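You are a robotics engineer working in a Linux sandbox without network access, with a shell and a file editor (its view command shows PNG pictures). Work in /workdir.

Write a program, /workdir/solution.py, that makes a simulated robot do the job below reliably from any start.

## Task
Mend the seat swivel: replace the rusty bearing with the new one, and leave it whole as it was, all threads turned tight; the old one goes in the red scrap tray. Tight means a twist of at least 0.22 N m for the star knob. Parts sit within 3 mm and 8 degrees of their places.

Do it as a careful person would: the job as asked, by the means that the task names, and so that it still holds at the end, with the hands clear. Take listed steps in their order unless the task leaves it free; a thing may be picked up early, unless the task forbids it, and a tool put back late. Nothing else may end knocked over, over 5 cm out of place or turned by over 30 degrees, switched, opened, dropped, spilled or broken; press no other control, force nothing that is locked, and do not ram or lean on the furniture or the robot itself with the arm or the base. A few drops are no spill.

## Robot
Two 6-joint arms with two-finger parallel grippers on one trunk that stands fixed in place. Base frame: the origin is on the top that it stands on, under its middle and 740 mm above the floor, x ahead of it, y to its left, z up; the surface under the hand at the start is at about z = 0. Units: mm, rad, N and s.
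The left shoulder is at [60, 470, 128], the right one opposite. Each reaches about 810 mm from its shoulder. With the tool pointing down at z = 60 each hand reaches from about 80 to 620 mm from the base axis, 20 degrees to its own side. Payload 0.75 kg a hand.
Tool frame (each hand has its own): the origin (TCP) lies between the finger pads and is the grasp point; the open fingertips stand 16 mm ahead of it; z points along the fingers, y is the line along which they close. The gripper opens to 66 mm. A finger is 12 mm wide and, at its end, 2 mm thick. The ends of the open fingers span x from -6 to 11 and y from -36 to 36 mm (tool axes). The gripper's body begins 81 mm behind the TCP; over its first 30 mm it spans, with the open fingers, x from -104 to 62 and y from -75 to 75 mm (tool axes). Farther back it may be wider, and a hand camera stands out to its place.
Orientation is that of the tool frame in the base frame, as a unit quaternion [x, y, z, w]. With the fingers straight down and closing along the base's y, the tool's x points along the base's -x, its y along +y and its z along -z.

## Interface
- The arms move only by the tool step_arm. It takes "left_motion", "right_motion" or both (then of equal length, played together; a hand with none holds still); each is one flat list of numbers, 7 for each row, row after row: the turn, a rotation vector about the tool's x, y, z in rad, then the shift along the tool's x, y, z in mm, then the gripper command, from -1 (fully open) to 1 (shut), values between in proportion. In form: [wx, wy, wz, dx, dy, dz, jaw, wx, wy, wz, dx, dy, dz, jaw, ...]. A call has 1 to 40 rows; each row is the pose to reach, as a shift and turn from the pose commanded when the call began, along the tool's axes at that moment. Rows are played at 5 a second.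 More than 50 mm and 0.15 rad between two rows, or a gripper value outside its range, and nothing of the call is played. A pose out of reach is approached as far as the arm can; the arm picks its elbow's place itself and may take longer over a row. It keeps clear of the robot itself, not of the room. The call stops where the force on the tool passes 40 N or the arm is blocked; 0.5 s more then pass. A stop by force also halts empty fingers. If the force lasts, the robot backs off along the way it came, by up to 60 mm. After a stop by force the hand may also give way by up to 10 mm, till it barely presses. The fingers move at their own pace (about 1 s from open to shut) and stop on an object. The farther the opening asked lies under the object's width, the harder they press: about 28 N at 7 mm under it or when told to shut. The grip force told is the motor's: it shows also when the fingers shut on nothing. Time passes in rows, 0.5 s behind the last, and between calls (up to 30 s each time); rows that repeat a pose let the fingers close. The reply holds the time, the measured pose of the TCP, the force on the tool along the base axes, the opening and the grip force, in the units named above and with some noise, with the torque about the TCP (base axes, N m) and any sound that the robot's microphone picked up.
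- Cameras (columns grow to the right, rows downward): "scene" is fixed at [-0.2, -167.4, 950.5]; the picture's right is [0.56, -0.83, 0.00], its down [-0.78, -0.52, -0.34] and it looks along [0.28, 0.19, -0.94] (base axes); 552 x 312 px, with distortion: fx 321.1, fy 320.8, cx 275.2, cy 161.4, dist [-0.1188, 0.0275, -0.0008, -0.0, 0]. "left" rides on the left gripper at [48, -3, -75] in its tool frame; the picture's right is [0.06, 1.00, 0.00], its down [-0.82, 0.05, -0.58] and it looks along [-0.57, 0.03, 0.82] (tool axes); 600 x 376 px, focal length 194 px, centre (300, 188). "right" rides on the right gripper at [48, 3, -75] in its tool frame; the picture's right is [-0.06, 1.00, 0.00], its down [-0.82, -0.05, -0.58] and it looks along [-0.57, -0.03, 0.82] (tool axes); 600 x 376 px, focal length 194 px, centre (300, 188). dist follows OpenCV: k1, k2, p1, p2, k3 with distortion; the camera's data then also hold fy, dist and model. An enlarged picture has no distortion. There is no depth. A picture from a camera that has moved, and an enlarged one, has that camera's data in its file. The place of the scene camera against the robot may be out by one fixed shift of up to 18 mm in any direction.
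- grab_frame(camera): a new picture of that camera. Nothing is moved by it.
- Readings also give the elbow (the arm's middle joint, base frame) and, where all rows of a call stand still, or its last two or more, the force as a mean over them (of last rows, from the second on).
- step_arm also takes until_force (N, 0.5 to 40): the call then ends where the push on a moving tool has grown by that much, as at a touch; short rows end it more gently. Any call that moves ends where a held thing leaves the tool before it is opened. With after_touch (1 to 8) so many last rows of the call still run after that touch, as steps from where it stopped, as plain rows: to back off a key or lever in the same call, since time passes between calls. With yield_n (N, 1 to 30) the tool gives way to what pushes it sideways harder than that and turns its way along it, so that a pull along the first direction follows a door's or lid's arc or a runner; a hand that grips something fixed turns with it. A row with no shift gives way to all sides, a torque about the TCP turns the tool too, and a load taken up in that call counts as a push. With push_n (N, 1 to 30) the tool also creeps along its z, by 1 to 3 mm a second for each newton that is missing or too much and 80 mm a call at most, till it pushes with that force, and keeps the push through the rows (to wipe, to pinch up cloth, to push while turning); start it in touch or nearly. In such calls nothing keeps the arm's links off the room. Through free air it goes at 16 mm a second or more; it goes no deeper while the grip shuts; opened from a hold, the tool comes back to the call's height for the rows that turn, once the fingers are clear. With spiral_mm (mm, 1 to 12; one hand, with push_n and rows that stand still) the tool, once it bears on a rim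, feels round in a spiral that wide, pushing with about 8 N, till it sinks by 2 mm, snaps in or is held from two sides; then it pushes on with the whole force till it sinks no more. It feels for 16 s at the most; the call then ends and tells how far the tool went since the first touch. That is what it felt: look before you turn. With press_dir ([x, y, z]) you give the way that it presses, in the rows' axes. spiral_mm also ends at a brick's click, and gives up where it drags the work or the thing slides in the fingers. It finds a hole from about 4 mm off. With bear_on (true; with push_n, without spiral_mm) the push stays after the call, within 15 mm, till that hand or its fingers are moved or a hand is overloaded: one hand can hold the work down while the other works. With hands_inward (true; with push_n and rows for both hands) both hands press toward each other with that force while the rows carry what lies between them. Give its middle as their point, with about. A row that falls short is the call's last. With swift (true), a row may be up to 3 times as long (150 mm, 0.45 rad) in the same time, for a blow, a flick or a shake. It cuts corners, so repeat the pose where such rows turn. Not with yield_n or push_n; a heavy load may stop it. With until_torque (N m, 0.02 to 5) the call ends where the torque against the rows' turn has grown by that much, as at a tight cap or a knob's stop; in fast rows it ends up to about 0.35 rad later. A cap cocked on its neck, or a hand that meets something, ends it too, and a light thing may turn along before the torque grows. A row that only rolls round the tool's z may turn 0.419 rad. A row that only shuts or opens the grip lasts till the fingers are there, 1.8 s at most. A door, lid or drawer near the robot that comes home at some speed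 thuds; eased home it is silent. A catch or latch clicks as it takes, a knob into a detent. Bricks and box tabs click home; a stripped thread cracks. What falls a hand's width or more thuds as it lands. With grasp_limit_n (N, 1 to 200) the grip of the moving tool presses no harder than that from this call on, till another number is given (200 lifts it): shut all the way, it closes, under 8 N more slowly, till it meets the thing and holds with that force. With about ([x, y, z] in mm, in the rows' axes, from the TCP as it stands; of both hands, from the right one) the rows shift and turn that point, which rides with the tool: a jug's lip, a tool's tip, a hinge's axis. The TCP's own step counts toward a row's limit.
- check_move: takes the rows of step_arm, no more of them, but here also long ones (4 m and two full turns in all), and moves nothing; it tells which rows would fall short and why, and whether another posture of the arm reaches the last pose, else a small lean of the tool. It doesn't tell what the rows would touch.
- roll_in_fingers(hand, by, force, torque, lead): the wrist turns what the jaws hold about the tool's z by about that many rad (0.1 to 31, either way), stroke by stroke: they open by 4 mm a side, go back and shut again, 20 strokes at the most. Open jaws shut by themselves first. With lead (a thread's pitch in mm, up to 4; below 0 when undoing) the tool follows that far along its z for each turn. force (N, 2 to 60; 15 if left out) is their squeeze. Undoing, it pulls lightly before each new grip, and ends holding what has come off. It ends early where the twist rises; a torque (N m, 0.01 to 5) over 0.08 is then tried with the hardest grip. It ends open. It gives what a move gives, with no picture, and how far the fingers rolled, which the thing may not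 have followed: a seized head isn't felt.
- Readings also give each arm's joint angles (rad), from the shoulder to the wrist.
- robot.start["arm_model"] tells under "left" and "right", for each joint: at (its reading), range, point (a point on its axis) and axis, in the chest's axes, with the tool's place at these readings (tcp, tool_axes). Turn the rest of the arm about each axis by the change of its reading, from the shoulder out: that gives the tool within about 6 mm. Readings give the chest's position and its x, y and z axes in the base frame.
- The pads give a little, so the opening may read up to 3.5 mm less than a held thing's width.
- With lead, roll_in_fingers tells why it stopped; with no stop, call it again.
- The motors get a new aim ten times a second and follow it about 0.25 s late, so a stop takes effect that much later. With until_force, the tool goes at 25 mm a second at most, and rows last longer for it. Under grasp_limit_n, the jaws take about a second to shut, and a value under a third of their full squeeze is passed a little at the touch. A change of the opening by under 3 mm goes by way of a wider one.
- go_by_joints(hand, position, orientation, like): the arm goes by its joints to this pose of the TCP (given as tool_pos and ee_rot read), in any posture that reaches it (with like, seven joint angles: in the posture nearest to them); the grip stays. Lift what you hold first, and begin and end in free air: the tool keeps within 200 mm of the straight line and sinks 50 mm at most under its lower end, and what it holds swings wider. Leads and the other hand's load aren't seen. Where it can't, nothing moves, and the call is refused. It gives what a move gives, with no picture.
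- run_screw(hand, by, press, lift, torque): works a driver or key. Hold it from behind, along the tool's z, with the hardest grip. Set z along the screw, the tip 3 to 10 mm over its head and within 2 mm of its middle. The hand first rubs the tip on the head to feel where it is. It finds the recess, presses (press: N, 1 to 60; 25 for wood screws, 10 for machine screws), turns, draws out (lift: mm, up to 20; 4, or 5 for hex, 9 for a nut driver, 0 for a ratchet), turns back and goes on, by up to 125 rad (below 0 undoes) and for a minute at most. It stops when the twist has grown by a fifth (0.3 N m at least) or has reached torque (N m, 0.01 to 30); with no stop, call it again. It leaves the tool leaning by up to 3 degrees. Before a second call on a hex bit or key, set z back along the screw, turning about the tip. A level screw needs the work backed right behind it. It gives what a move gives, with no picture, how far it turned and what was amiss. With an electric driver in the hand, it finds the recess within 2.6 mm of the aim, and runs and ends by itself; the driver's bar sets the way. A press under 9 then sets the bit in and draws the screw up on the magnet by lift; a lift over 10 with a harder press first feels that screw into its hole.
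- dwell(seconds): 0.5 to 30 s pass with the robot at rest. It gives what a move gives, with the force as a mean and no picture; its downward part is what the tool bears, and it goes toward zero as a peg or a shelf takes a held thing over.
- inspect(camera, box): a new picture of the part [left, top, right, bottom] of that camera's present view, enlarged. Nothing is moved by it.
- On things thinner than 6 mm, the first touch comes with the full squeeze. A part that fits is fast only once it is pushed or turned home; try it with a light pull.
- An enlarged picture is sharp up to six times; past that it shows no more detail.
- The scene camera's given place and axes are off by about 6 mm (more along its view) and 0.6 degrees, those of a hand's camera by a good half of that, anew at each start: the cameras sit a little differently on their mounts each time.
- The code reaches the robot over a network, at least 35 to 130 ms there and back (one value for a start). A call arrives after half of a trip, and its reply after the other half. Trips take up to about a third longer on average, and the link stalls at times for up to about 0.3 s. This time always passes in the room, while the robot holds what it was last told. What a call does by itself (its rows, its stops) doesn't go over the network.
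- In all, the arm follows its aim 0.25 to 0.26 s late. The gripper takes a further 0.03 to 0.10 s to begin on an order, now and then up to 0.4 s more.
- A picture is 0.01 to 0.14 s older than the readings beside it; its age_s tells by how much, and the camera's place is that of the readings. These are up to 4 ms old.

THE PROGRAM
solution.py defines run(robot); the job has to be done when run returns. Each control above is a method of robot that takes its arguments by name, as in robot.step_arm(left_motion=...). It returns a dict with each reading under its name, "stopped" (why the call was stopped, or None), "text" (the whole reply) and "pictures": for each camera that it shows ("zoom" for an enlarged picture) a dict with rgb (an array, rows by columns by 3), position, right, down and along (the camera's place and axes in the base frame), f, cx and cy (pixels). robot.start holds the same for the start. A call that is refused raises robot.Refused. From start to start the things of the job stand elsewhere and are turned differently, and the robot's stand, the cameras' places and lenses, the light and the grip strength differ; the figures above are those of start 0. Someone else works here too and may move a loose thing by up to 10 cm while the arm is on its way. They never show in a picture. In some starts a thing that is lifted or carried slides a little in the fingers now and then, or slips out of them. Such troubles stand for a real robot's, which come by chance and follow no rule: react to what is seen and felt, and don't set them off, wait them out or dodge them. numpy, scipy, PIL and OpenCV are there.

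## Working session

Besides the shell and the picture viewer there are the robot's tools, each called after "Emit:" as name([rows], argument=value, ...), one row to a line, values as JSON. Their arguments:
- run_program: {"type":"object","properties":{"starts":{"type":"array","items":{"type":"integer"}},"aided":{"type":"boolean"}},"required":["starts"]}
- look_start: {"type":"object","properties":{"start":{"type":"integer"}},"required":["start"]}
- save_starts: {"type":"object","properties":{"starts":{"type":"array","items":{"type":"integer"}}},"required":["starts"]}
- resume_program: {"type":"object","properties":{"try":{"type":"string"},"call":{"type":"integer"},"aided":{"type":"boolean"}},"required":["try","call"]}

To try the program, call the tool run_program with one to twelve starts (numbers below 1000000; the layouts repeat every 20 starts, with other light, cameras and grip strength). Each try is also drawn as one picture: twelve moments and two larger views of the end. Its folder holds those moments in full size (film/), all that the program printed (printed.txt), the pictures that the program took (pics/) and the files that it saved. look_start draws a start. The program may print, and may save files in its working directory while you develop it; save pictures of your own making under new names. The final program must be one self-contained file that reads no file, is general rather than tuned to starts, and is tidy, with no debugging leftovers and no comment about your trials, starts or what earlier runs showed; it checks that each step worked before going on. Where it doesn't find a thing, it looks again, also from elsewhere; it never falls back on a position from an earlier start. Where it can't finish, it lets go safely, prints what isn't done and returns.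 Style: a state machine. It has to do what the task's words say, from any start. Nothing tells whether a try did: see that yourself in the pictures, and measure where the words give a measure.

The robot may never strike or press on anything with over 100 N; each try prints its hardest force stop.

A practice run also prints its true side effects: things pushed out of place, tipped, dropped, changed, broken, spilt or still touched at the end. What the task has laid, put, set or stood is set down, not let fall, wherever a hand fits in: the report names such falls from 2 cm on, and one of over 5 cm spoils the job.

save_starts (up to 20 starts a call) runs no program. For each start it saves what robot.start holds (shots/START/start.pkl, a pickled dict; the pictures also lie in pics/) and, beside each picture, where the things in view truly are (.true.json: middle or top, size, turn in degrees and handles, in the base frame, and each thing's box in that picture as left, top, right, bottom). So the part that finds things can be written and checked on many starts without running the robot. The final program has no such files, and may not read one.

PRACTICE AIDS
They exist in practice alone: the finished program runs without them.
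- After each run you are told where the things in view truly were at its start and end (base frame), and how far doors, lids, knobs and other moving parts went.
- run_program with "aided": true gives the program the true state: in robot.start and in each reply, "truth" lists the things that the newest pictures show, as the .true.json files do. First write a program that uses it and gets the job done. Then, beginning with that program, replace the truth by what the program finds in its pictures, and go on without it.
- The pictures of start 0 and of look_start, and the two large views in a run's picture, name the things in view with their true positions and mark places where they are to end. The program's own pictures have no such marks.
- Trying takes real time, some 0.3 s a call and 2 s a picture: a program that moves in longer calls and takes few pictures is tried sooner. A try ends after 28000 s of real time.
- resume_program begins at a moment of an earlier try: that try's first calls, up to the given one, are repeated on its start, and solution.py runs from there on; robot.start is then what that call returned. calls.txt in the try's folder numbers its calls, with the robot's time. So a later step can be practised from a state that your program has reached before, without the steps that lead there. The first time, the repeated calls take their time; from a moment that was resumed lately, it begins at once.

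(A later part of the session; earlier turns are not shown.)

View /workdir/v/left.png

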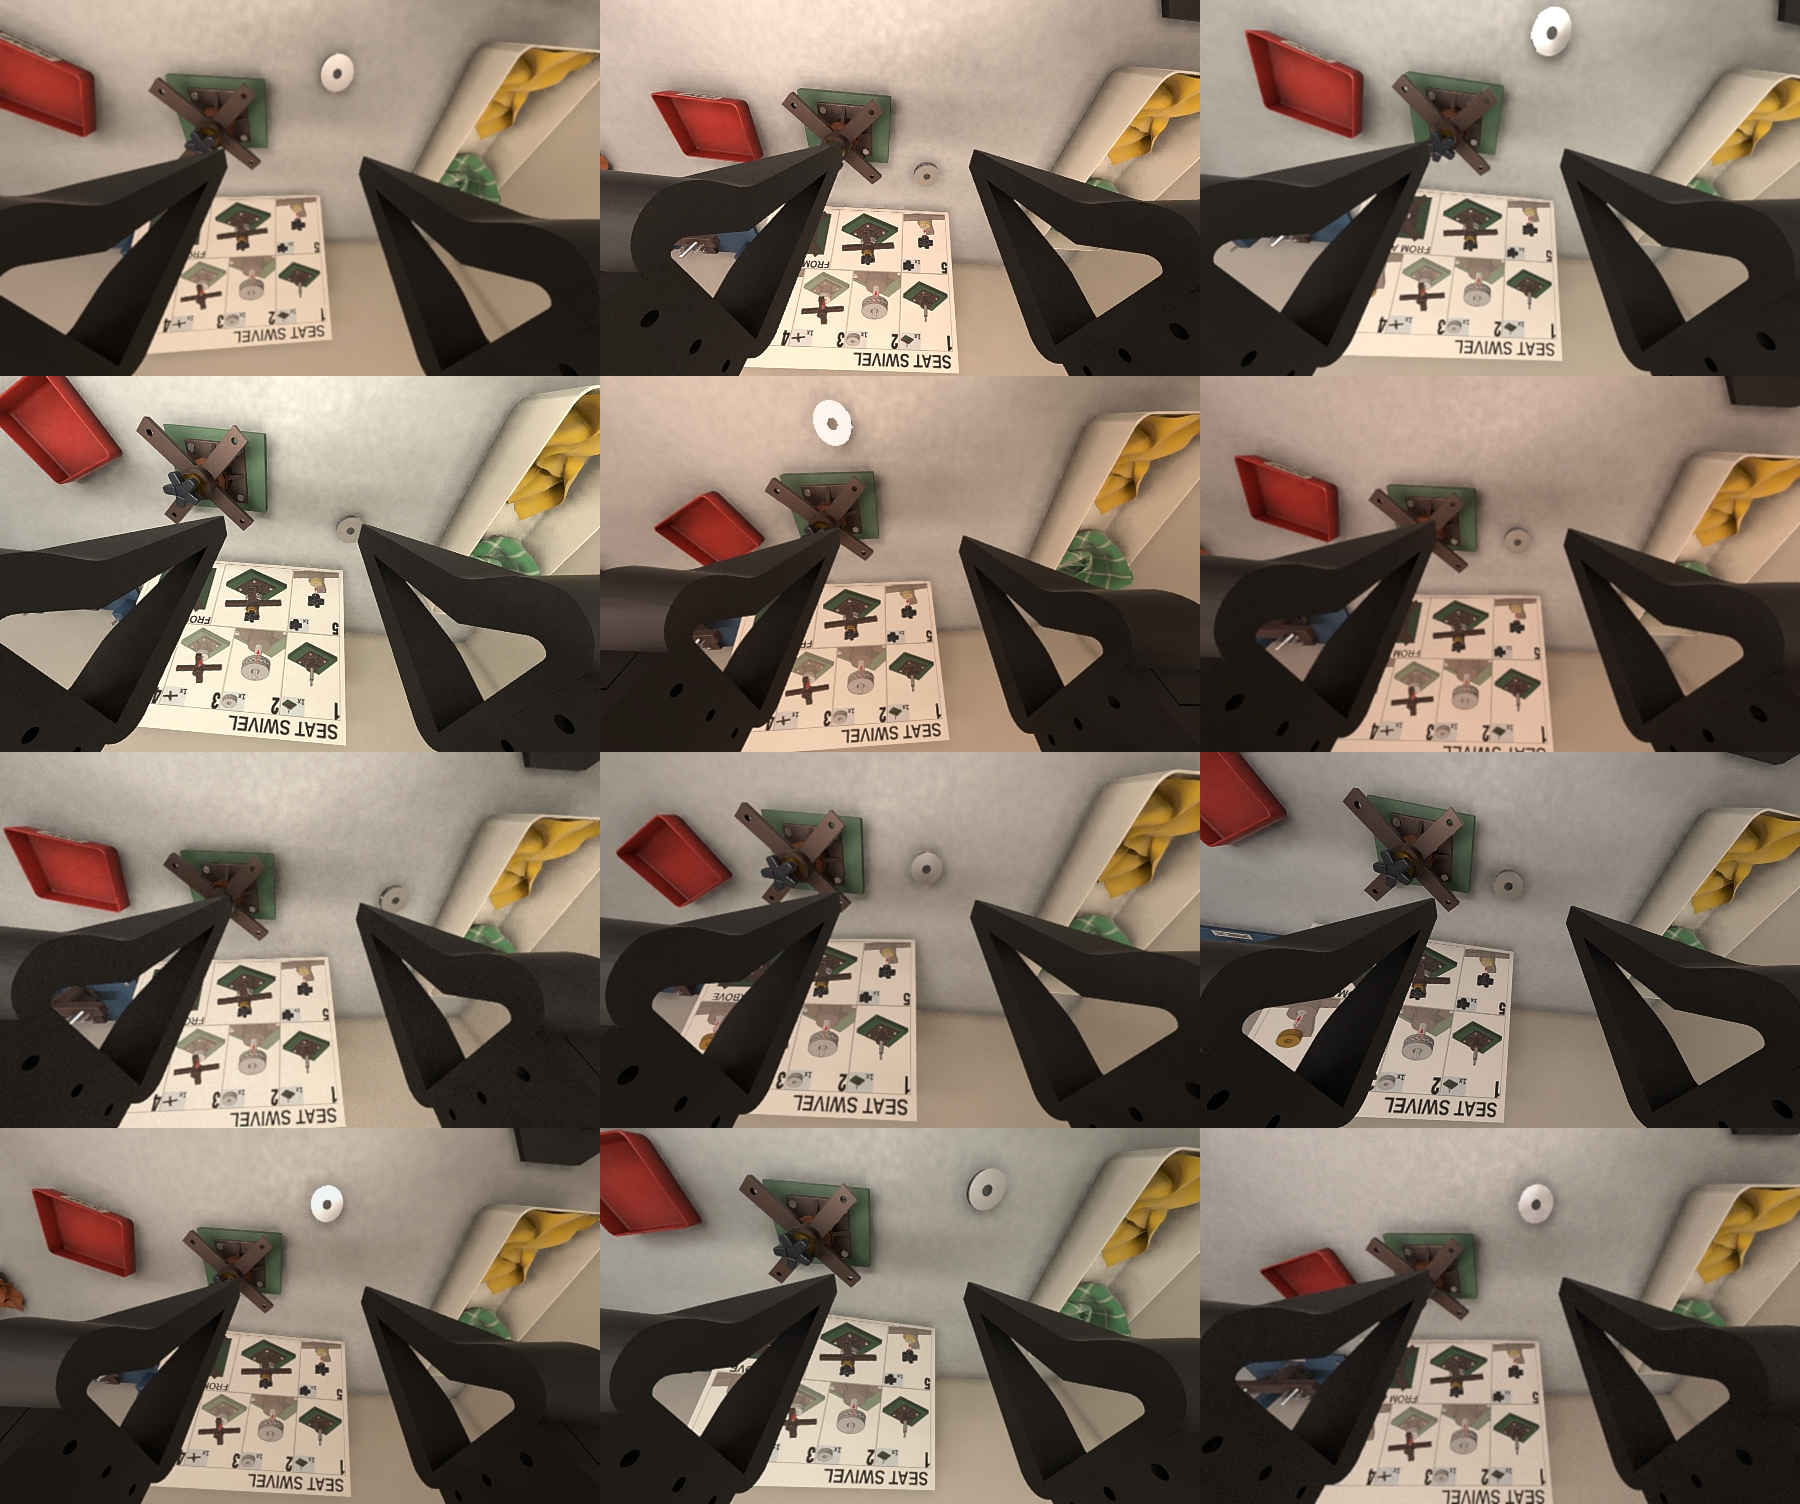

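```bash
mkdir -p /workdir/dev; cd /workdir; cat > dev/base.py <<'EOF'
import numpy as np, cv2, pickle
from scipy.spatial.transform import Rotation as Rot
np.set_printoptions(precision=2, suppress=True, linewidth=200)
DOWN = np.array([[-1.,0,0],[0,1,0],[0,0,-1]])
def Rz(a): return Rot.from_rotvec([0,0,a]).as_matrix()
def Ry(a): return Rot.from_rotvec([0,a,0]).as_matrix()
def Rx(a): return Rot.from_rotvec([a,0,0]).as_matrix()
class Arm:
    def __init__(s, robot, side):
        s.robot=robot; s.side=side; s.take(robot.start)
        s.cp=s.p.copy(); s.cR=s.R.copy(); s.jaw=-1
    def take(s, r):
        s.r=r
        s.p=np.array(r[s.side+'_tool_pos'],float); s.R=Rot.from_quat(r[s.side+'_ee_rot']).as_matrix()
        s.F=np.array(r[s.side+'_contact_force'],float); s.T=np.array(r[s.side+'_wrist_torque'],float); s.w=r[s.side+'_grip_width']
    def go(s,p,R=None,jaw=None,step=30,turn=0.12,hold=0,**kw):
        R=s.cR if R is None else R
        if jaw is not None: s.jaw=jaw
        d=s.cR.T@(np.array(p,float)-s.cp); w=Rot.from_matrix(s.cR.T@R).as_rotvec()
        n=int(max(1,np.ceil(np.linalg.norm(d)/step),np.ceil(np.linalg.norm(w)/turn)))
        rows=[list(w*k/n)+list(d*k/n)+[s.jaw] for k in list(range(1,n+1))+[n]*hold]
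        r=s.robot.step_arm(**{s.side+'_motion':[float(x) for row in rows for x in row]},**kw)
        s.cp=np.array(p,float); s.cR=R; s.take(r)
        print(s.side,'cmd',s.cp,'err',s.p-s.cp,np.degrees(Rot.from_matrix(s.R@s.cR.T).as_rotvec()),'F',s.F,'T',s.T,'w',s.w,'t',r['time'],r['stopped'], list(r.get('pictures',{})))
        return r
EOF
cat > dev/e1.py <<'EOF'
def run(robot):
    L=Arm(robot,'left'); Rr=Arm(robot,'right')
    print(robot.start.get('truth'))
    r=Rr.go([250,-300,280],DOWN)
    print(r['text']); print(r.keys())
    r=L.go([380,0,300],DOWN,hold=2)
    print(r['text'])
    r=robot.grab_frame(camera='left'); print(r['text']); print(r.keys()); print(r.get('truth'))
    r=robot.inspect(camera='left',box=[150,170,450,370]); print(r['text']); print({k:(v if k!='rgb' else v.shape) for k,v in r['pictures']['zoom'].items()})
    r=L.go([400,0,260],Ry(-0.6)@DOWN,hold=2)
    r=robot.grab_frame(camera='left')
    r=robot.inspect(camera='left',box=[170,0,430,160])
    r=L.go([349,-11,200],DOWN,hold=2)
    r=robot.grab_frame(camera='left')
    r=robot.inspect(camera='left',box=[200,20,400,220]);print({k:(v if k!='rgb' else v.shape) for k,v in r['pictures']['zoom'].items()})
    r=L.go([349,-11,165],DOWN,hold=2)
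    r=robot.grab_frame(camera='left')
    r=robot.inspect(camera='left',box=[200,20,400,220])
    r=L.go([270,-11,165],DOWN,hold=2)
    r=L.go([230,-11,70],Ry(-0.5)@DOWN,hold=2)
    r=robot.grab_frame(camera='left')
    r=robot.inspect(camera='left',box=[200,60,400,260])
    r=L.go([250,-11,200],DOWN,hold=2)
    r=L.go([274,179,200],DOWN,hold=2)
    r=L.go([274,179,60],DOWN,hold=2)
    r=robot.grab_frame(camera='left')
    r=robot.inspect(camera='left',box=[220,40,380,200])
    r=L.go([200,179,40],Ry(-0.3)@DOWN,hold=2)
    r=robot.grab_frame(camera='left')
    r=robot.inspect(camera='left',box=[220,100,380,260])
    r=L.go([274,179,200],DOWN,hold=2)
EOF
cat dev/base.py dev/e1.py > solution.py
```

```text
(no output)
```

Emit:
run_program(starts=[0], aided=true)

```text
start 0: the program ran to its end; ended at 22 s after 26 calls; force stops 0; side effects: none; picture: runs/002_start0/film.png
truly, at the start (base frame, mm): new bearing middle [274.0, 179.0, 8.0], turned -180.0 degrees; seat spider middle [349.0, -11.0, 86.0], turned -90.0 degrees; brass collar middle [349.0, -11.0, 105.0], turned -90.0 degrees; star knob middle [349.0, -12.0, 121.0], turned -90.0 degrees; rusty bearing middle [349.0, -11.0, 64.0], turned -90.0 degrees; scrap top [315.0, -278.0, 4.0], turned -117.0 degrees; red scrap tray middle [315.0, -278.0, 15.0], turned -117.0 degrees; swivel stand middle [349.0, -11.0, 60.0], turned -90.0 degrees; leaflet middle [645.0, -19.0, 133.0], turned -88.0 degrees
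truly, at the end (base frame, mm): new bearing middle [274.0, 179.0, 8.0], turned -180.0 degrees; seat spider middle [349.0, -11.0, 86.0], turned -90.0 degrees; brass collar middle [349.0, -11.0, 105.0], turned -90.0 degrees; star knob middle [349.0, -12.0, 121.0], turned -90.0 degrees; rusty bearing middle [349.0, -11.0, 64.0], turned -90.0 degrees; scrap top [315.0, -278.0, 4.0], turned -117.0 degrees; red scrap tray middle [315.0, -278.0, 15.0], turned -117.0 degrees; yellow duster middle [278.0, 478.0, 25.0], its own corners [[383.0, 517.0, 5.0], [331.0, 433.0, 29.0], [223.0, 416.0, 39.0], [223.0, 545.0, 61.0]], 21% lying open; cloth tub middle [389.0, 474.0, 40.0], turned -90.0 degrees; swivel stand middle [349.0, -11.0, 60.0], turned -90.0 degrees; green cloth middle [478.0, 483.0, 34.0], its own corners [[509.0, 479.0, 5.0], [455.0, 398.0, 7.0], [545.0, 405.0, 53.0], [495.0, 580.0, 62.0]], 26% lying open; orange t-shirt middle [406.0, -629.0, 44.0], its own corners (two of the hem, then the upper outer ends) [[414.0, -723.0, 3.0], [388.0, -619.0, 2.0], [533.0, -710.0, 12.0], [347.0, -697.0, 1.0]], the middle of its top edge [438.0, -519.0, 4.0], 12% lying open
w': -90.0, 'tilt': 0, 'foot_top_z': [0.0, 121.0]}, {'name': 'red scrap tray', 'centre': [315.0, -278.0, 15.0], 'size': [130.0, 110.0, 30.0], 'yaw': -117.0, 'tilt': 0, 'foot_top_z': [0.0, 30.0]}, {'name': 'leaflet', 'centre': [645.0, -19.0, 133.0], 'size': [420.0, 193.0, 265.0], 'yaw': -88.0, 'tilt': 0, 'foot_top_z': [0.0, 265.0]}, {'name': 'orange t-shirt', 'centre': [406.0, -629.0, 44.0], 'corners': [[331.0, -566.0, 61.0], [335.0, -719.0, 3.0], [552.0, -695.0, 7.0], [478.0, -520.0, 10.0]], 'top_z': 144.0, 'own_corners': [[414.0, -723.0, 3.0], [388.0, -619.0, 2.0], [533.0, -710.0, 12.0], [347.0, -697.0, 1.0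]], 'lies_open': 0.12, 'neck': [438.0, -519.0, 4.0]}]
1.88 times; it has an f, cx and cy of its own
{'position': array([262.3,  60.5, 379.9]), 'right': array([-0.05,  1.  , -0.05]), 'down': array([0.8 , 0.07, 0.6 ]), 'along': array([ 0.6 , -0.01, -0.8 ]), 'f': 365.5, 'cx': 300.0, 'cy': 33.8, 'age_s': 0.039, 'rgb': (376, 600, 3)}
left cmd [400.   0. 260.] err [-72.5  63.5  -5.2] [ 1.3   0.77 -0.32] F [  6.1 -13.2   4.1] T [0.18 0.16 0.11] w 65.9 t 4.8 None []
left cmd [349. -11. 200.] err [-73.8  65.3   4.7] [ 0.   -0.34 -0.34] F [-4.8  9.  -5.1] T [-0.23 -0.19 -0.01] w 65.9 t 6.8 None []
{'position': array([226.9,  51.7, 278.8]), 'right': array([-0.05,  1.  , -0.  ]), 'down': array([0.81, 0.04, 0.58]), 'along': array([ 0.58,  0.03, -0.81]), 'f': 365.5, 'cx': 300.0, 'cy': 315.8, 'age_s': 0.035, 'rgb': (376, 600, 3)}
left cmd [349. -11. 165.] err [-72.8  64.1   5.8] [ 0.   -0.34 -0.34] F [ 0.7 -2.6  3.8] T [0.3  0.03 0.04] w 65.9 t 8.3 None []
left cmd [270. -11. 165.] err [-71.7  64.6  -2.4] [ 1.26  0.23 -0.34] F [  4.  -13.    1.9] T [ 0.23  0.03 -0.01] w 65.9 t 9.9 None []
left cmd [230. -11.  70.] err [-71.9  65.6   8.3] [-0.3  -0.17 -0.2 ] F [-0.7 -0.6  4.6] T [0.21 0.03 0.18] w 65.9 t 11.9 None []
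left cmd [250. -11. 200.] err [-73.2  66.3   3. ] [ 0.46 -0.11 -0.11] F [-1.8  7.1 -4. ] T [-0.22 -0.13 -0.02] w 65.9 t 13.9 None []
left cmd [274. 179. 200.] err [-72.2  64.3   2.2] [ 0.34  0.23 -0.11] F [ 2.9 -5.5  2.4] T [ 0.28  0.09 -0.02] w 65.9 t 16.3 None []
left cmd [274. 179.  60.] err [-71.4  65.7   8.3] [-0.34 -0.23 -0.11] F [ 0.2 -0.6  4.1] T [ 0.27  0.12 -0.05] w 65.9 t 18.3 None []
left cmd [200. 179.  40.] err [-70.5  64.5   6.4] [-0.7  -0.42  0.01] F [ 1.2 -0.7  3.6] T [-0.05  0.1   0.04] w 65.9 t 19.9 None []
left cmd [274. 179. 200.] err [-74.1  68.1   5.6] [-0.23 -0.23 -0.11] F [-2.8  5.2 -3.5] T [-0.17 -0.24  0.02] w 65.9 t 22.2 None []
```

```bash
cd /workdir; ls runs runs/002_start0 runs/002_start0/pics; cut -c1-600 runs/002_start0/printed.txt | head -90; cat runs/002_start0/calls.txt | cut -c1-200
```

```text
runs:
002_start0

runs/002_start0:
calls.txt
film
film.png
pics
printed.txt
solution.py

runs/002_start0/pics:
000_left.json
000_left.png
000_right.json
000_right.png
000_scene.json
000_scene.png
003_left.json
003_left.png
004_zoom.json
004_zoom.png
006_left.json
006_left.png
007_zoom.json
007_zoom.png
010_left.json
010_left.png
011_zoom.json
011_zoom.png
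013_left.json
013_left.png
014_zoom.json
014_zoom.png
018_left.json
018_left.png
019_zoom.json
019_zoom.png
024_left.json
024_left.png
025_zoom.json
025_zoom.png
027_left.json
027_left.png
028_zoom.json
028_zoom.png
[{'name': 'new bearing', 'centre': [274.0, 179.0, 8.0], 'size': [52.0, 52.0, 16.0], 'yaw': -180.0, 'tilt': 0, 'foot_top_z': [0.0, 16.0]}, {'name': 'seat spider', 'centre': [349.0, -11.0, 86.0], 'size': [136.0, 136.0, 28.0], 'yaw': -90.0, 'tilt': 0, 'foot_top_z': [72.0, 100.0]}, {'name': 'brass collar', 'centre': [349.0, -11.0, 105.0], 'size': [30.0, 30.0, 9.0], 'yaw': -90.0, 'tilt': 0, 'foot_top_z': [101.0, 110.0]}, {'name': 'star knob', 'centre': [349.0, -12.0, 121.0], 'size': [39.0, 41.0, 24.0], 'yaw': -90.0, 'tilt': 0, 'foot_top_z': [109.0, 133.0]}, {'name': 'rusty bearing', 'centre': [349.
right cmd [ 250. -300.  280.] err [ 1.4  2.5 -0.4] [ 0.11  0.23 -0.23] F [3.9 3.8 5.3] T [-0.1   0.01 -0.03] w 65.9 t 1.6 None []
time: 1.6
left_tool_pos: [269.7, 101.9, 303.8]
left_ee_rot: [0.002, 1.0, 0.006, -0.003]
left_contact_force: [-2.5, 4.6, -4.4]
left_wrist_torque: [-0.22, -0.1, 0.0]
left_grip_width: 65.9
left_gripper_force: 0.1
left_joint angles: [1.052, 0.302, 0.0, 0.906, 0.0, 1.948, 1.047]
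left_elbow: [132.1, 343.0, 397.3]
right_tool_pos: [251.4, -297.5, 279.6]
right_ee_rot: [0.002, 1.0, 0.001, -0.002]
right_contact_force: [3.9, 3.8, 5.3]
right_wrist_torque: [-0.1, 0.01, -0.03]
right_grip_width: 65.9
right_gripper_force: 0.0
right_joint angles: [0.73, -0.321, 0.0, 1.731, 0.005, 1.733, 0.733]
right_elbow: [32.0, -494.9, 431.0]
right joints allow a turn about the tool's z of: [2.269, -3.665]
chest position: [-0.0, -0.1, 128.2]
chest axes: [[1.0, 0.0, 0.0], [0.0, 1.0, 0.0], [0.0, 0.0, 1.0]]
dict_keys(['stopped', 'text', 'time', 'left_tool_pos', 'left_ee_rot', 'left_contact_force', 'left_wrist_torque', 'left_grip_width', 'left_gripper_force', 'left_joint angles', 'left_elbow', 'right_tool_pos', 'right_ee_rot', 'right_contact_force', 'right_wrist_torque', 'right_grip_width', 'right_gripper_force', 'right_joint angles', 'right_elbow', "right joints allow a turn about the tool's z of", 'chest position', 'chest axes', 'truth', 'pictures'])
left cmd [380.   0. 300.] err [-68.   60.2   7.6] [-2.29 -1.37 -0.34] F [-3.2  3.  -5.6] T [-2.3  -1.47  0.04] w 65.9 t 2.7 None []
time: 2.7
left_tool_pos: [312.0, 60.2, 307.6]
left_ee_rot: [0.003, 1.0, -0.02, 0.012]
left_contact_force: [-3.2, 3.0, -5.6]
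left_wrist_torque: [-2.3, -1.47, 0.04]
left_grip_width: 65.9
left_gripper_force: 0.0
left_joint angles: [1.019, 0.646, 0.0, 0.302, 0.002, 2.147, 1.014]
left_elbow: [180.1, 275.9, 331.9]
left hand out of reach, approached as far as the arm can: row 3 (row 3: joint 5 at its end (1 is at the shoulder); short by 22.0 mm and 0.0 rad)
right_tool_pos: [250.7, -298.0, 279.2]
right_ee_rot: [0.001, 1.0, 0.001, -0.002]
right_contact_force: [4.6, 4.1, 3.9]
right_wrist_torque: [-0.01, 0.05, 0.03]
right_grip_width: 65.9
right_gripper_force: 0.1
right_joint angles: [0.73, -0.325, 0.0, 1.737, 0.003, 1.733, 0.733]
right_elbow: [31.0, -496.0, 430.9]
left joints allow a turn about the tool's z of: [4.014, -1.92]
chest position: [-0.0, -0.1, 128.2]
chest axes: [[1.0, 0.0, 0.0], [0.0, 1.0, 0.0], [0.0, 0.0, 1.0]]
taken
dict_keys(['stopped', 'text', 'taken', 'truth', 'pictures'])
[{'name': 'new bearing', 'centre': [274.0, 179.0, 8.0], 'size': [52.0, 52.0, 16.0], 'yaw': -180.0, 'tilt': 0, 'foot_top_z': [0.0, 16.0]}, {'name': 'seat spider', 'centre': [349.0, -11.0, 86.0], 'size': [136.0, 136.0, 28.0], 'yaw': -90.0, 'tilt': 0, 'foot_top_z': [72.0, 100.0]}, {'name': 'brass collar', 'centre': [349.0, -11.0, 105.0], 'size': [30.0, 30.0, 9.0], 'yaw': -90.0, 'tilt': 0, 'foot_top_z': [101.0, 110.0]}, {'name': 'star knob', 'centre': [349.0, -12.0, 121.0], 'size': [39.0, 41.0, 24.0], 'yaw': -90.0, 'tilt': 0, 'foot_top_z': [109.0, 133.0]}, {'name': 'rusty bearing', 'centre': [349.
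1.88 times; it has an f, cx and cy of its own
{'position': array([262.3,  60.5, 379.9]), 'right': array([-0.05,  1.  , -0.05]), 'down': array([0.8 , 0.07, 0.6 ]), 'along': array([ 0.6 , -0.01, -0.8 ]), 'f': 365.5, 'cx': 300.0, 'cy': 33.8, 'age_s': 0.039, 'rgb': (376, 600, 3)}
left cmd [400.   0. 260.] err [-72.5  63.5  -5.2] [ 1.3   0.77 -0.32] F [  6.1 -13.2   4.1] T [0.18 0.16 0.11] w 65.9 t 4.8 None []
left cmd [349. -11. 200.] err [-73.8  65.3   4.7] [ 0.   -0.34 -0.34] F [-4.8  9.  -5.1] T [-0.23 -0.19 -0.01] w 65.9 t 6.8 None []
{'position': array([226.9,  51.7, 278.8]), 'right': array([-0.05,  1.  , -0.  ]), 'down': array([0.81, 0.04, 0.58]), 'along': array([ 0.58,  0.03, -0.81]), 'f': 365.5, 'cx': 300.0, 'cy': 315.8, 'age_s': 0.035, 'rgb': (376, 600, 3)}
left cmd [349. -11. 165.] err [-72.8  64.1   5.8] [ 0.   -0.34 -0.34] F [ 0.7 -2.6  3.8] T [0.3  0.03 0.04] w 65.9 t 8.3 None []
left cmd [270. -11. 165.] err [-71.7  64.6  -2.4] [ 1.26  0.23 -0.34] F [  4.  -13.    1.9] T [ 0.23  0.03 -0.01] w 65.9 t 9.9 None []
left cmd [230. -11.  70.] err [-71.9  65.6   8.3] [-0.3  -0.17 -0.2 ] F [-0.7 -0.6  4.6] T [0.21 0.03 0.18] w 65.9 t 11.9 None []
left cmd [250. -11. 200.] err [-73.2  66.3   3. ] [ 0.46 -0.11 -0.11] F [-1.8  7.1 -4. ] T [-0.22 -0.13 -0.02] w 65.9 t 13.9 None []
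left cmd [274. 179. 200.] err [-72.2  64.3   2.2] [ 0.34  0.23 -0.11] F [ 2.9 -5.5  2.4] T [ 0.28  0.09 -0.02] w 65.9 t 16.3 None []
left cmd [274. 179.  60.] err [-71.4  65.7   8.3] [-0.34 -0.23 -0.11] F [ 0.2 -0.6  4.1] T [ 0.27  0.12 -0.05] w 65.9 t 18.3 None []
left cmd [200. 179.  40.] err [-70.5  64.5   6.4] [-0.7  -0.42  0.01] F [ 1.2 -0.7  3.6] T [-0.05  0.1   0.04] w 65.9 t 19.9 None []
left cmd [274. 179. 200.] err [-74.1  68.1   5.6] [-0.23 -0.23 -0.11] F [-2.8  5.2 -3.5] T [-0.17 -0.24  0.02] w 65.9 t 22.2 None []
1 1.6 s step_arm
2 2.7 s step_arm
3 2.8 s grab_frame
4 2.8 s inspect
5 4.8 s step_arm
6 4.8 s grab_frame
7 4.9 s inspect
8 6.8 s step_arm
9 6.9 s grab_frame
10 6.9 s inspect
11 8.3 s step_arm
12 8.3 s grab_frame
13 8.4 s inspect
14 9.9 s step_arm
15 11.9 s step_arm
16 11.9 s grab_frame
17 12.0 s inspect
18 13.9 s step_arm
19 16.3 s step_arm
20 18.3 s step_arm
21 18.3 s grab_frame
22 18.4 s inspect
23 19.9 s step_arm
24 20.0 s grab_frame
25 20.0 s inspect
26 22.2 s step_arm
```

View /workdir/runs/002_start0/film.png

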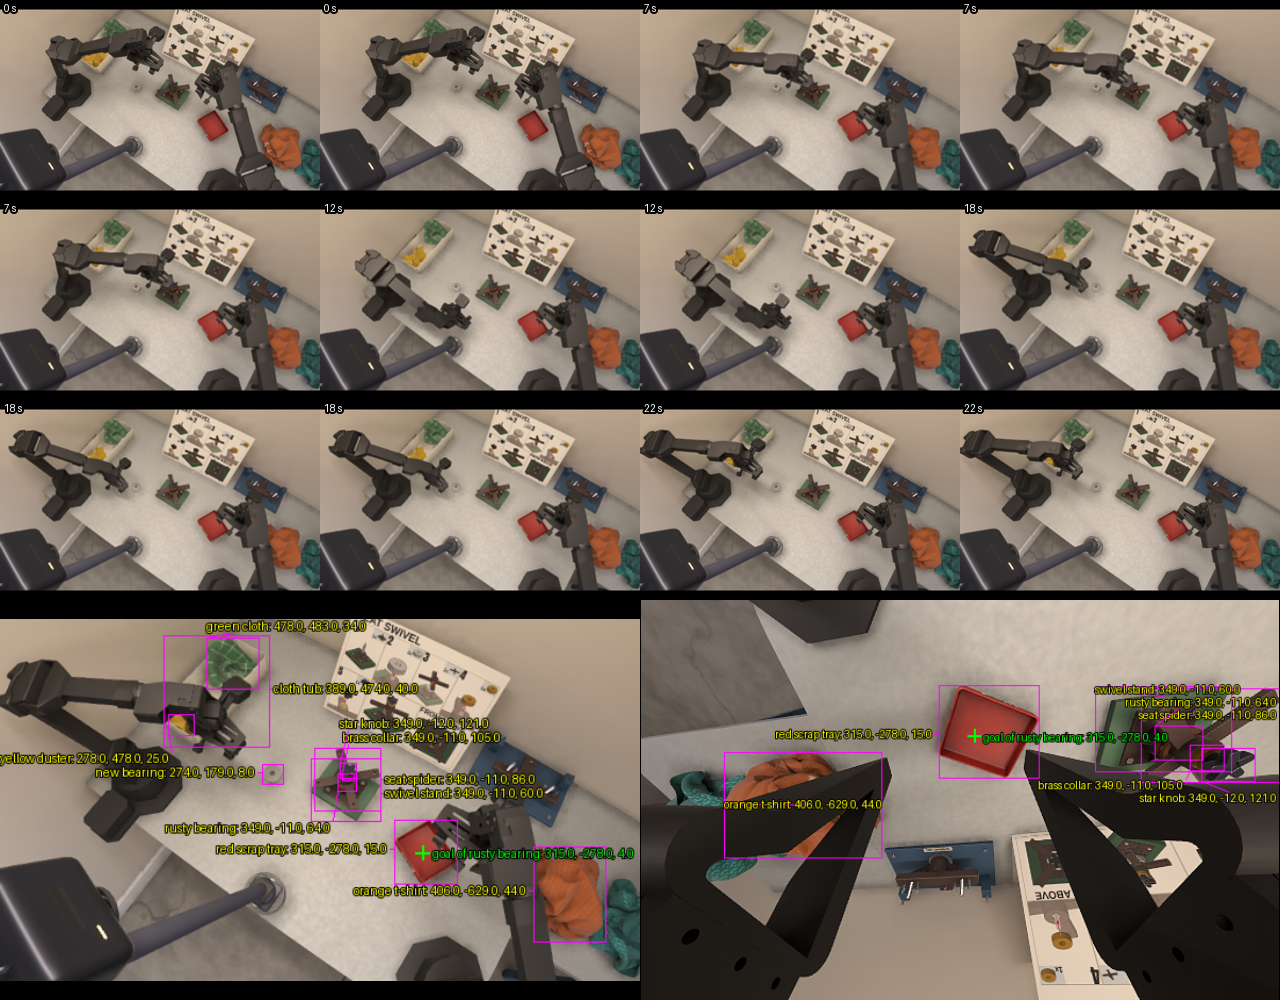

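```bash
cd /workdir; cat > dev/mont.py <<'EOF'
import sys, numpy as np
from PIL import Image, ImageDraw
out=sys.argv[1]; cols=int(sys.argv[2]); fs=sys.argv[3:]
ims=[]
for f in fs:
    im=Image.open(f).convert('RGB'); d=ImageDraw.Draw(im); d.text((4,4),'/'.join(f.split('/')[-3:]).replace('pics/',''),fill=(255,255,0)); ims.append(im)
w=max(i.width for i in ims); h=max(i.height for i in ims); rows=-(-len(ims)//cols)
M=Image.new('RGB',(w*cols,h*rows))
for k,i in enumerate(ims): M.paste(i,((k%cols)*w,(k//cols)*h))
M.save(out)
EOF
python3 dev/mont.py v/a.png 3 runs/002_start0/pics/{004,007,011,014,019,025,028}_zoom.png runs/002_start0/pics/{013,018}_left.png
```

```text
(no output)
```

View /workdir/v/a.png

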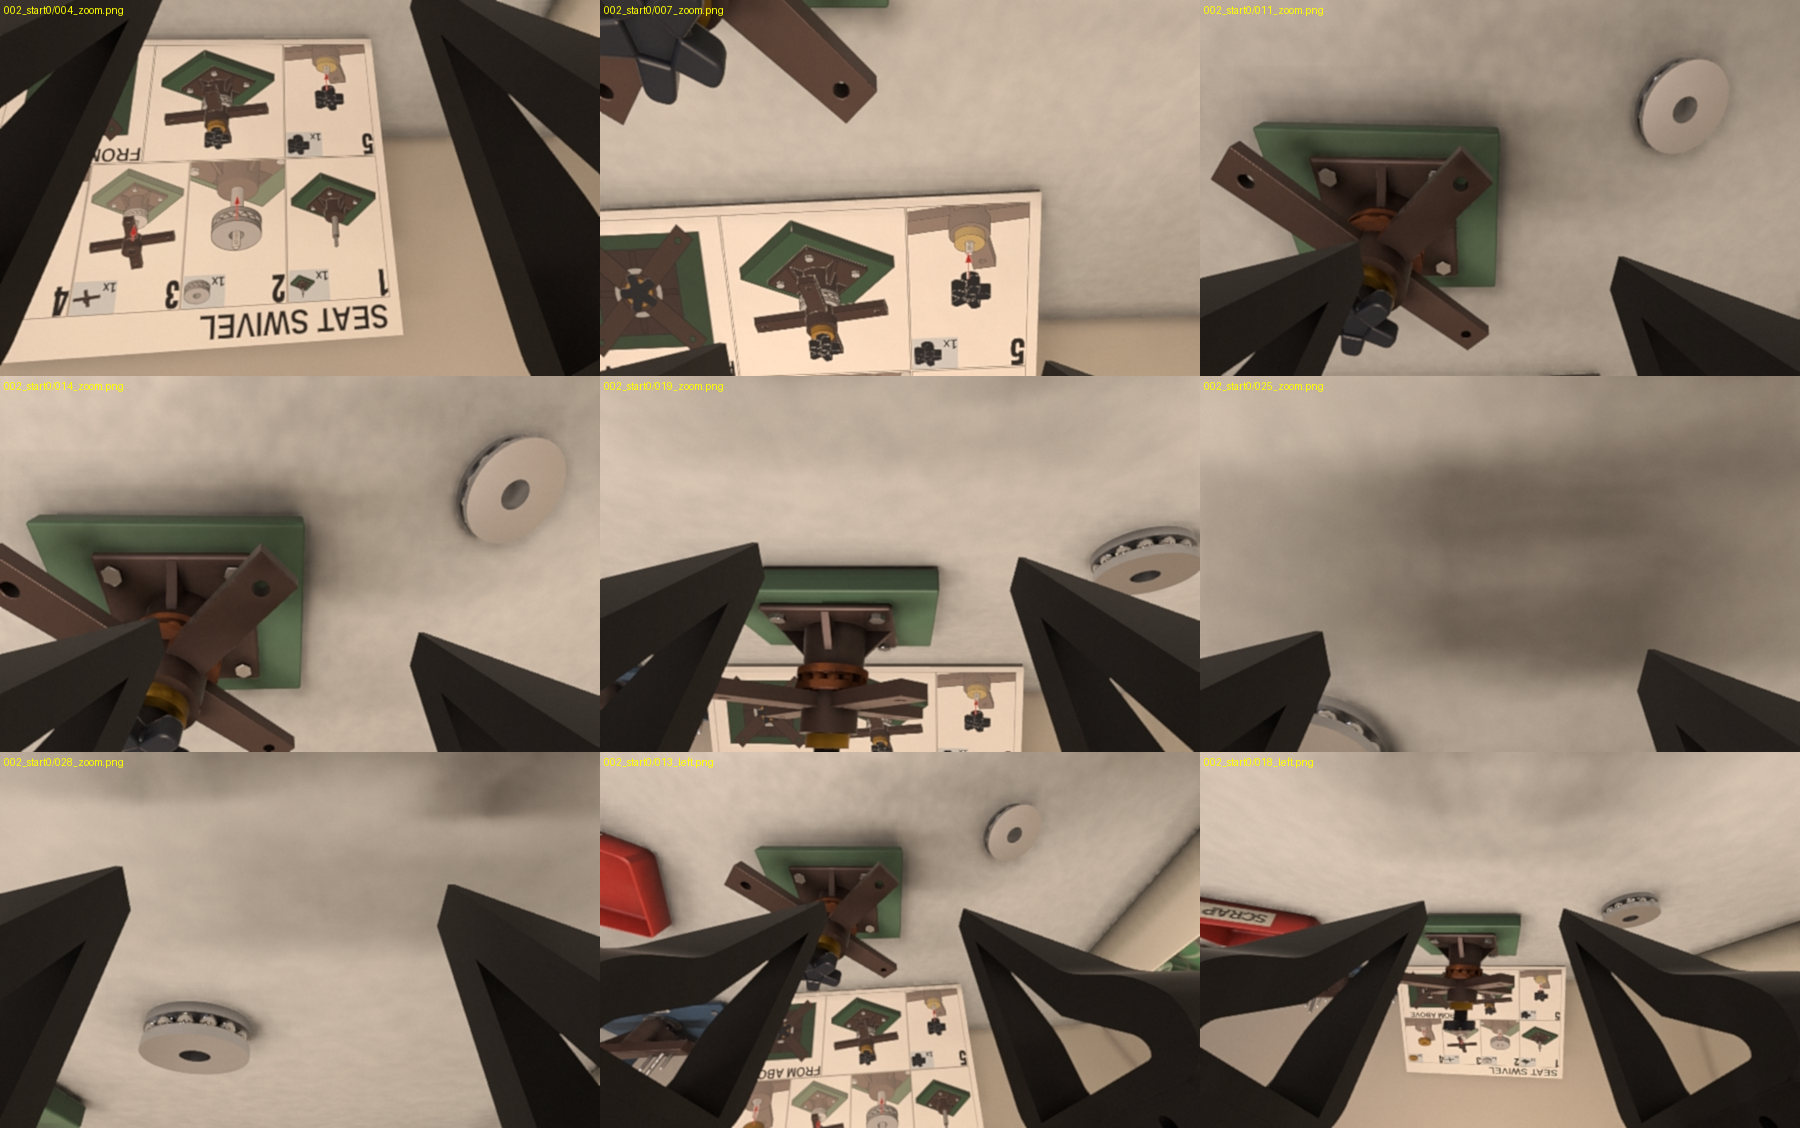

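```bash
cd /workdir; cat > dev/kin.py <<'EOF'
import numpy as np, pickle
from scipy.spatial.transform import Rotation as Rot
from scipy.optimize import least_squares
np.set_printoptions(precision=2, suppress=True, linewidth=200)
DOWN = np.array([[-1.,0,0],[0,1,0],[0,0,-1]])
def Rz(a): return Rot.from_rotvec([0,0,a]).as_matrix()
def Ry(a): return Rot.from_rotvec([0,a,0]).as_matrix()
class Kin:
    def __init__(s,m):
        s.at=np.array(m['at']); s.rg=np.array(m['range']); s.pt=np.array(m['point'])+[0,0,128]; s.ax=np.array(m['axis']); s.tcp=np.array(m['tcp'])+[0,0,128]; s.R=np.array(m['tool_axes']).T
        s.idx=[0,1,3,4,5,6]
    def fk(s,q):
        R=np.eye(3); t=np.zeros(3)
        for i in s.idx:
            Ri=Rot.from_rotvec(s.ax[i]/np.linalg.norm(s.ax[i])*(q[i]-s.at[i])).as_matrix()
            t=t+R@(s.pt[i]-Ri@s.pt[i]); R=R@Ri
        return R@s.tcp+t, R@s.R
    def ik(s,p,R,q0=None):
        q=(s.at if q0 is None else q0).copy()
        def f(x):
            q[s.idx]=x; pp,RR=s.fk(q)
            return np.r_[pp-p,300*Rot.from_matrix(RR@R.T).as_rotvec()]
        r=least_squares(f,q[s.idx].copy(),bounds=(s.rg[s.idx,0],s.rg[s.idx,1]))
        q[s.idx]=r.x
        return q,np.linalg.norm(r.fun)
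if __name__=='__main__':
    s=pickle.load(open('shots/0/start.pkl','rb'))
    for side,sy in (('left',470),('right',-470)):
        k=Kin(s['arm_model'][side])
        print(k.fk(k.at))
        for y in (-11,39):
            for z in (60,120,150,180,210,240):
                q,e=k.ik(np.array([349,y,z]),DOWN)
                print(side,y,z,'d',round(np.hypot(289,y-sy)),q,round(e,1))
    k=Kin(s['arm_model']['left'])
    for d in range(200,640,20):
        zs=[z for z in range(0,400,10) if k.ik(np.array([60+d*.6,470-d*.8,z]),DOWN)[1]<0.5]
        print(d,zs[0] if zs else None,zs[-1] if zs else None)
EOF
python3 dev/kin.py
```

```text
(array([269.7, 101.9, 303.7]), array([[-1.  ,  0.  , -0.01],
       [ 0.  ,  1.  ,  0.01],
       [ 0.01,  0.01, -1.  ]]))
left -11 60 d 561 [1.03 0.83 0.   0.82 0.   1.49 1.03] 0.0
left -11 120 d 561 [1.03 0.84 0.   0.61 0.   1.69 1.03] 0.0
left -11 150 d 561 [1.03 0.91 0.   0.38 0.   1.86 1.03] 0.0
left -11 180 d 561 [1.03 0.95 0.   0.2  0.   1.98 1.03] 7.8
left -11 210 d 561 [1.03 0.91 0.   0.2  0.   2.01 1.03] 18.9
left -11 240 d 561 [1.03 0.86 0.   0.2  0.   2.03 1.03] 31.0
left 39 60 d 519 [0.98 0.64 0.   1.17 0.   1.33 0.98] 0.0
left 39 120 d 519 [0.98 0.61 0.   1.04 0.   1.5  0.98] 0.0
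left 39 150 d 519 [0.98 0.6  0.   0.94 0.   1.6  0.98] 0.0
left 39 180 d 519 [0.98 0.62 0.   0.82 0.   1.71 0.98] 0.0
left 39 210 d 519 [0.98 0.65 0.   0.65 0.   1.84 0.98] 0.0
left 39 240 d 519 [0.98 0.79 0.   0.28 0.   2.07 0.98] 0.0
(array([ 300.2, -186. ,  284.3]), array([[-1.  , -0.  , -0.01],
       [-0.  ,  1.  , -0.01],
       [ 0.01, -0.01, -1.  ]]))
right -11 60 d 542 [1.01 0.74 0.   0.99 0.   1.41 1.01] 0.0
right -11 120 d 542 [1.01 0.72 0.   0.83 0.   1.59 1.01] 0.0
right -11 150 d 542 [1.01 0.73 0.   0.71 0.   1.7  1.01] 0.0
right -11 180 d 542 [1.01 0.78 0.   0.52 0.   1.84 1.01] 0.0
right -11 210 d 542 [1.01 0.89 0.   0.2  0.   2.04 1.01] 4.6
right -11 240 d 542 [1.01 0.85 0.   0.2  0.   2.07 1.01] 17.1
right 39 60 d 585 [1.05 1.02 0.   0.48 0.   1.65 1.05] 0.0
right 39 120 d 585 [1.05 1.06 0.   0.2  0.   1.87 1.05] 8.5
right 39 150 d 585 [1.05 1.01 0.   0.2  0.   1.91 1.05] 17.0
right 39 180 d 585 [1.05 0.96 0.   0.2  0.   1.94 1.05] 26.6
right 39 210 d 585 [1.05 0.92 0.   0.2  0.   1.96 1.05] 37.4
right 39 240 d 585 [1.05 0.87 0.   0.2  0.   1.99 1.05] 49.1
200 0 390
220 0 390
240 0 390
260 0 390
280 0 390
300 0 390
320 0 390
340 0 390
360 0 380
380 0 370
400 0 360
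420 0 350
440 0 330
460 0 320
480 0 290
500 0 270
520 0 240
540 0 200
560 0 160
580 0 100
600 0 10
620 None None
```

```bash
cd /workdir; cat > dev/e2.py <<'EOF'
def run(robot):
    L=Arm(robot,'left'); A=Arm(robot,'right')
    log=[]
    def go(*a,**k):
        r=A.go(*a,**k); log.append((A.cp.copy(),A.cR.copy(),{k:v for k,v in r.items() if k not in('pictures',)})); return r
    def shot(P,half=None,cam='right'):
        r=robot.grab_frame(camera=cam); c=r['pictures'][cam]
        if half:
            d=np.array(P)-c['position']; z=d@c['along']; u=c['cx']+c['f']*(d@c['right'])/z; v=c['cy']+c['f']*(d@c['down'])/z
            h=half*c['f']/z
            b=[int(max(0,u-h*1.6)),int(max(0,v-h)),int(min(600,u+h*1.6)),int(min(376,v+h))]
            robot.inspect(camera=cam,box=b)
    L.go([200,250,280],DOWN)
    S=np.array([349,-11,0.])
    yaw=np.arctan2(459,289)
    rad=np.array([np.cos(yaw),np.sin(yaw),0])
    go(S+[0,0,200]-60*rad,Rz(yaw)@DOWN,hold=2); shot(S+[0,0,50],100)
    go(S+[0,0,170],Rz(yaw)@DOWN,hold=2); shot(S+[0,0,50],100); shot(S+[0,0,125],30)
    go(S+[0,0,170],DOWN,hold=2); shot(S+[0,0,50],100)
    go(S+[0,0,170],Rz(2*yaw)@DOWN,hold=2); shot(S+[0,0,50],100)
    go(S+[0,0,170],Rz(yaw)@DOWN,hold=2)
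    # small steps
    for k in range(1,7): go(S+[0,0,170-2*k])
    for k in range(1,9): go(S+[0,0,158+2*k])
    tan=np.array([-rad[1],rad[0],0])
    for k in range(1,6): go(S+[0,0,174]+tan*1.5*k)
    for k in range(1,8): go(S+[0,0,174]+tan*(7.5-1.5*k))
    shot(S+[0,0,50],100)
    for k in range(1,8): go(S+[0,0,174]-rad*1.5*k)
    for k in range(1,8): go(S+[0,0,174]-rad*(10.5-1.5*k))
    r=robot.dwell(seconds=5); print(r['text'])
    shot(S+[0,0,50],100)
    # side views
    go(S+[0,0,200]-120*rad,Rz(yaw)@Ry(-0.4)@DOWN,hold=2); shot(S+[0,0,60],100)
    go(S+[0,0,110]-150*rad,Rz(yaw)@Ry(-0.8)@DOWN,hold=2); shot(S+[0,0,60],90); shot(S+[0,0,100],40)
    go(S+[-150,0,110],Ry(-0.8)@DOWN,hold=2); shot(S+[0,0,60],90); shot(S+[0,0,100],40); shot(S+[0,0,40],40)
    go(S+[-150,0,220],Ry(-0.3)@DOWN,hold=2); shot(S+[0,0,60],100)
    for j in (-1,-0.5,0,0.5,1):
        go(A.cp,jaw=j,hold=4); robot.inspect(camera='right',box=[190,90,410,228])
    pickle.dump(log,open('log.pkl','wb'))
EOF
cat dev/base.py dev/e2.py > solution.py
```

```text
(no output)
```

Emit:
run_program(starts=[0])

```text
start 0: the program ran to its end; ended at 69 s after 89 calls; force stops 0; side effects: none; picture: runs/003_start0/film.png
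truly, at the start (base frame, mm): new bearing middle [274.0, 179.0, 8.0], turned -180.0 degrees; seat spider middle [349.0, -11.0, 86.0], turned -90.0 degrees; brass collar middle [349.0, -11.0, 105.0], turned -90.0 degrees; star knob middle [349.0, -12.0, 121.0], turned -90.0 degrees; rusty bearing middle [349.0, -11.0, 64.0], turned -90.0 degrees; scrap top [315.0, -278.0, 4.0], turned -117.0 degrees; red scrap tray middle [315.0, -278.0, 15.0], turned -117.0 degrees; swivel stand middle [349.0, -11.0, 60.0], turned -90.0 degrees; leaflet middle [645.0, -19.0, 133.0], turned -88.0 degrees
truly, at the end (base frame, mm): new bearing middle [274.0, 179.0, 8.0], turned -180.0 degrees; seat spider middle [349.0, -11.0, 86.0], turned -90.0 degrees; brass collar middle [349.0, -11.0, 105.0], turned -90.0 degrees; star knob middle [349.0, -12.0, 121.0], turned -90.0 degrees; rusty bearing middle [349.0, -11.0, 64.0], turned -90.0 degrees; scrap top [315.0, -278.0, 4.0], turned -117.0 degrees; swivel stand middle [349.0, -11.0, 60.0], turned -90.0 degrees; red scrap tray middle [315.0, -278.0, 15.0], turned -117.0 degrees; yellow duster middle [278.0, 478.0, 25.0], its own corners [[383.0, 517.0, 5.0], [331.0, 433.0, 29.0], [223.0, 416.0, 39.0], [223.0, 545.0, 61.0]], 21% lying open; cloth tub middle [389.0, 474.0, 40.0], turned -90.0 degrees; leaflet middle [645.0, -19.0, 133.0], turned -88.0 degrees; green cloth middle [478.0, 483.0, 34.0], its own corners [[509.0, 479.0, 5.0], [455.0, 398.0, 7.0], [545.0, 405.0, 53.0], [495.0, 580.0, 62.0]], 26% lying open
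 T [ 0.21 -0.1  -0.02] w 65.9 t 44.8 None []
right cmd [347.4  -13.54 174.  ] err [ 0.1  -0.56  0.9 ] [-0.3  -0.17  0.09] F [ -9.  -15.4  -5.3] T [ 0.22 -0.11  0.04] w 65.9 t 45.6 None []
right cmd [348.2  -12.27 174.  ] err [ 0.8  -0.03  0.8 ] [-0.36 -0.07  0.09] F [ -9.7 -15.6  -6.2] T [ 0.21 -0.09  0.04] w 65.9 t 46.3 None []
right cmd [349. -11. 174.] err [0.7 0.1 0.7] [-0.3  -0.17  0.09] F [ -9.6 -15.9  -6.2] T [ 0.18 -0.04  0.04] w 65.9 t 47.1 None []
time: 52.6
left_tool_pos: [199.6, 251.5, 279.8]
left_ee_rot: [-0.001, 1.0, -0.001, 0.001]
left_contact_force: [1.0, -1.0, -0.2]
left_mean force: [0.55, -1.22, 0.17]
left_wrist_torque: [0.01, -0.01, -0.02]
left_grip_width: 65.9
left_gripper_force: 0.1
left_joint angles: [1.002, -0.319, 0.0, 1.73, 0.0, 1.73, 1.004]
left_elbow: [40.0, 502.1, 431.9]
right_tool_pos: [349.8, -10.5, 174.6]
right_ee_rot: [-0.484, 0.875, -0.003, 0.0]
right_contact_force: [-7.2, -11.8, -4.1]
right_mean force: [-8.53, -13.8, -5.2]
right_wrist_torque: [0.19, -0.09, 0.01]
right_grip_width: 65.9
right_gripper_force: 0.1
right_joint angles: [1.009, 0.782, 0.0, 0.536, -0.005, 1.829, -0.003]
right_elbow: [195.0, -254.9, 298.9]
chest position: [-0.0, -0.1, 128.2]
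chest axes: [[1.0, 0.0, 0.0], [0.0, 1.0, 0.0], [0.0, 0.0, 1.0]]
right cmd [ 285.06 -112.55  200.  ] err [ 1.54  3.15 -6.3 ] [-0.83  0.46  0.17] F [4.8 9.5 2.7] T [-0.23  0.05  0.02] w 65.9 t 54.7 None []
right cmd [ 269.08 -137.93  110.  ] err [ 1.72  2.63 -0.1 ] [-0.19 -0.18  0.28] F [3.2 5.2 0.9] T [-0.19  0.05  0.05] w 65.9 t 56.5 None []
right cmd [199. -11. 110.] err [  72.2 -124.7   -0.2] [ 0.14  0.1  56.7 ] F [1.4 1.7 0.6] T [-0.05  0.09 -0.05] w 65.9 t 57.5 None []
right cmd [199. -11. 220.] err [  67.6 -127.    -1.3] [-0.18 -0.1  57.15] F [-3.6 -5.5 -4.1] T [ 0.12 -0.2   0.  ] w 65.9 t 59.7 None []
right cmd [199. -11. 220.] err [  67.7 -126.9   -1. ] [-0.18 -0.21 57.14] F [-3.4 -5.  -3.3] T [ 0.07 -0.16 -0.02] w 65.9 t 61.4 None []
right cmd [199. -11. 220.] err [  67.9 -126.7   -0.8] [-0.18 -0.21 57.14] F [-3.4 -5.4 -3.2] T [ 0.02 -0.04 -0.02] w 50.0 t 63.2 None []
right cmd [199. -11. 220.] err [  68.1 -126.4   -0.8] [-0.18 -0.21 57.14] F [-2.3 -3.3 -0.8] T [-0.15  0.02 -0.03] w 33.0 t 65.0 None []
right cmd [199. -11. 220.] err [  68.2 -126.3   -0.7] [-0.06 -0.33 57.14] F [-1.9 -3.4 -0.2] T [-0.21  0.09 -0.01] w 16.9 t 66.8 None []
right cmd [199. -11. 220.] err [  68.3 -126.2   -0.7] [-0.06 -0.33 57.14] F [-0.8 -0.2  1.2] T [-0.19  0.09  0.01] w 0.0 t 68.8 None []
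```

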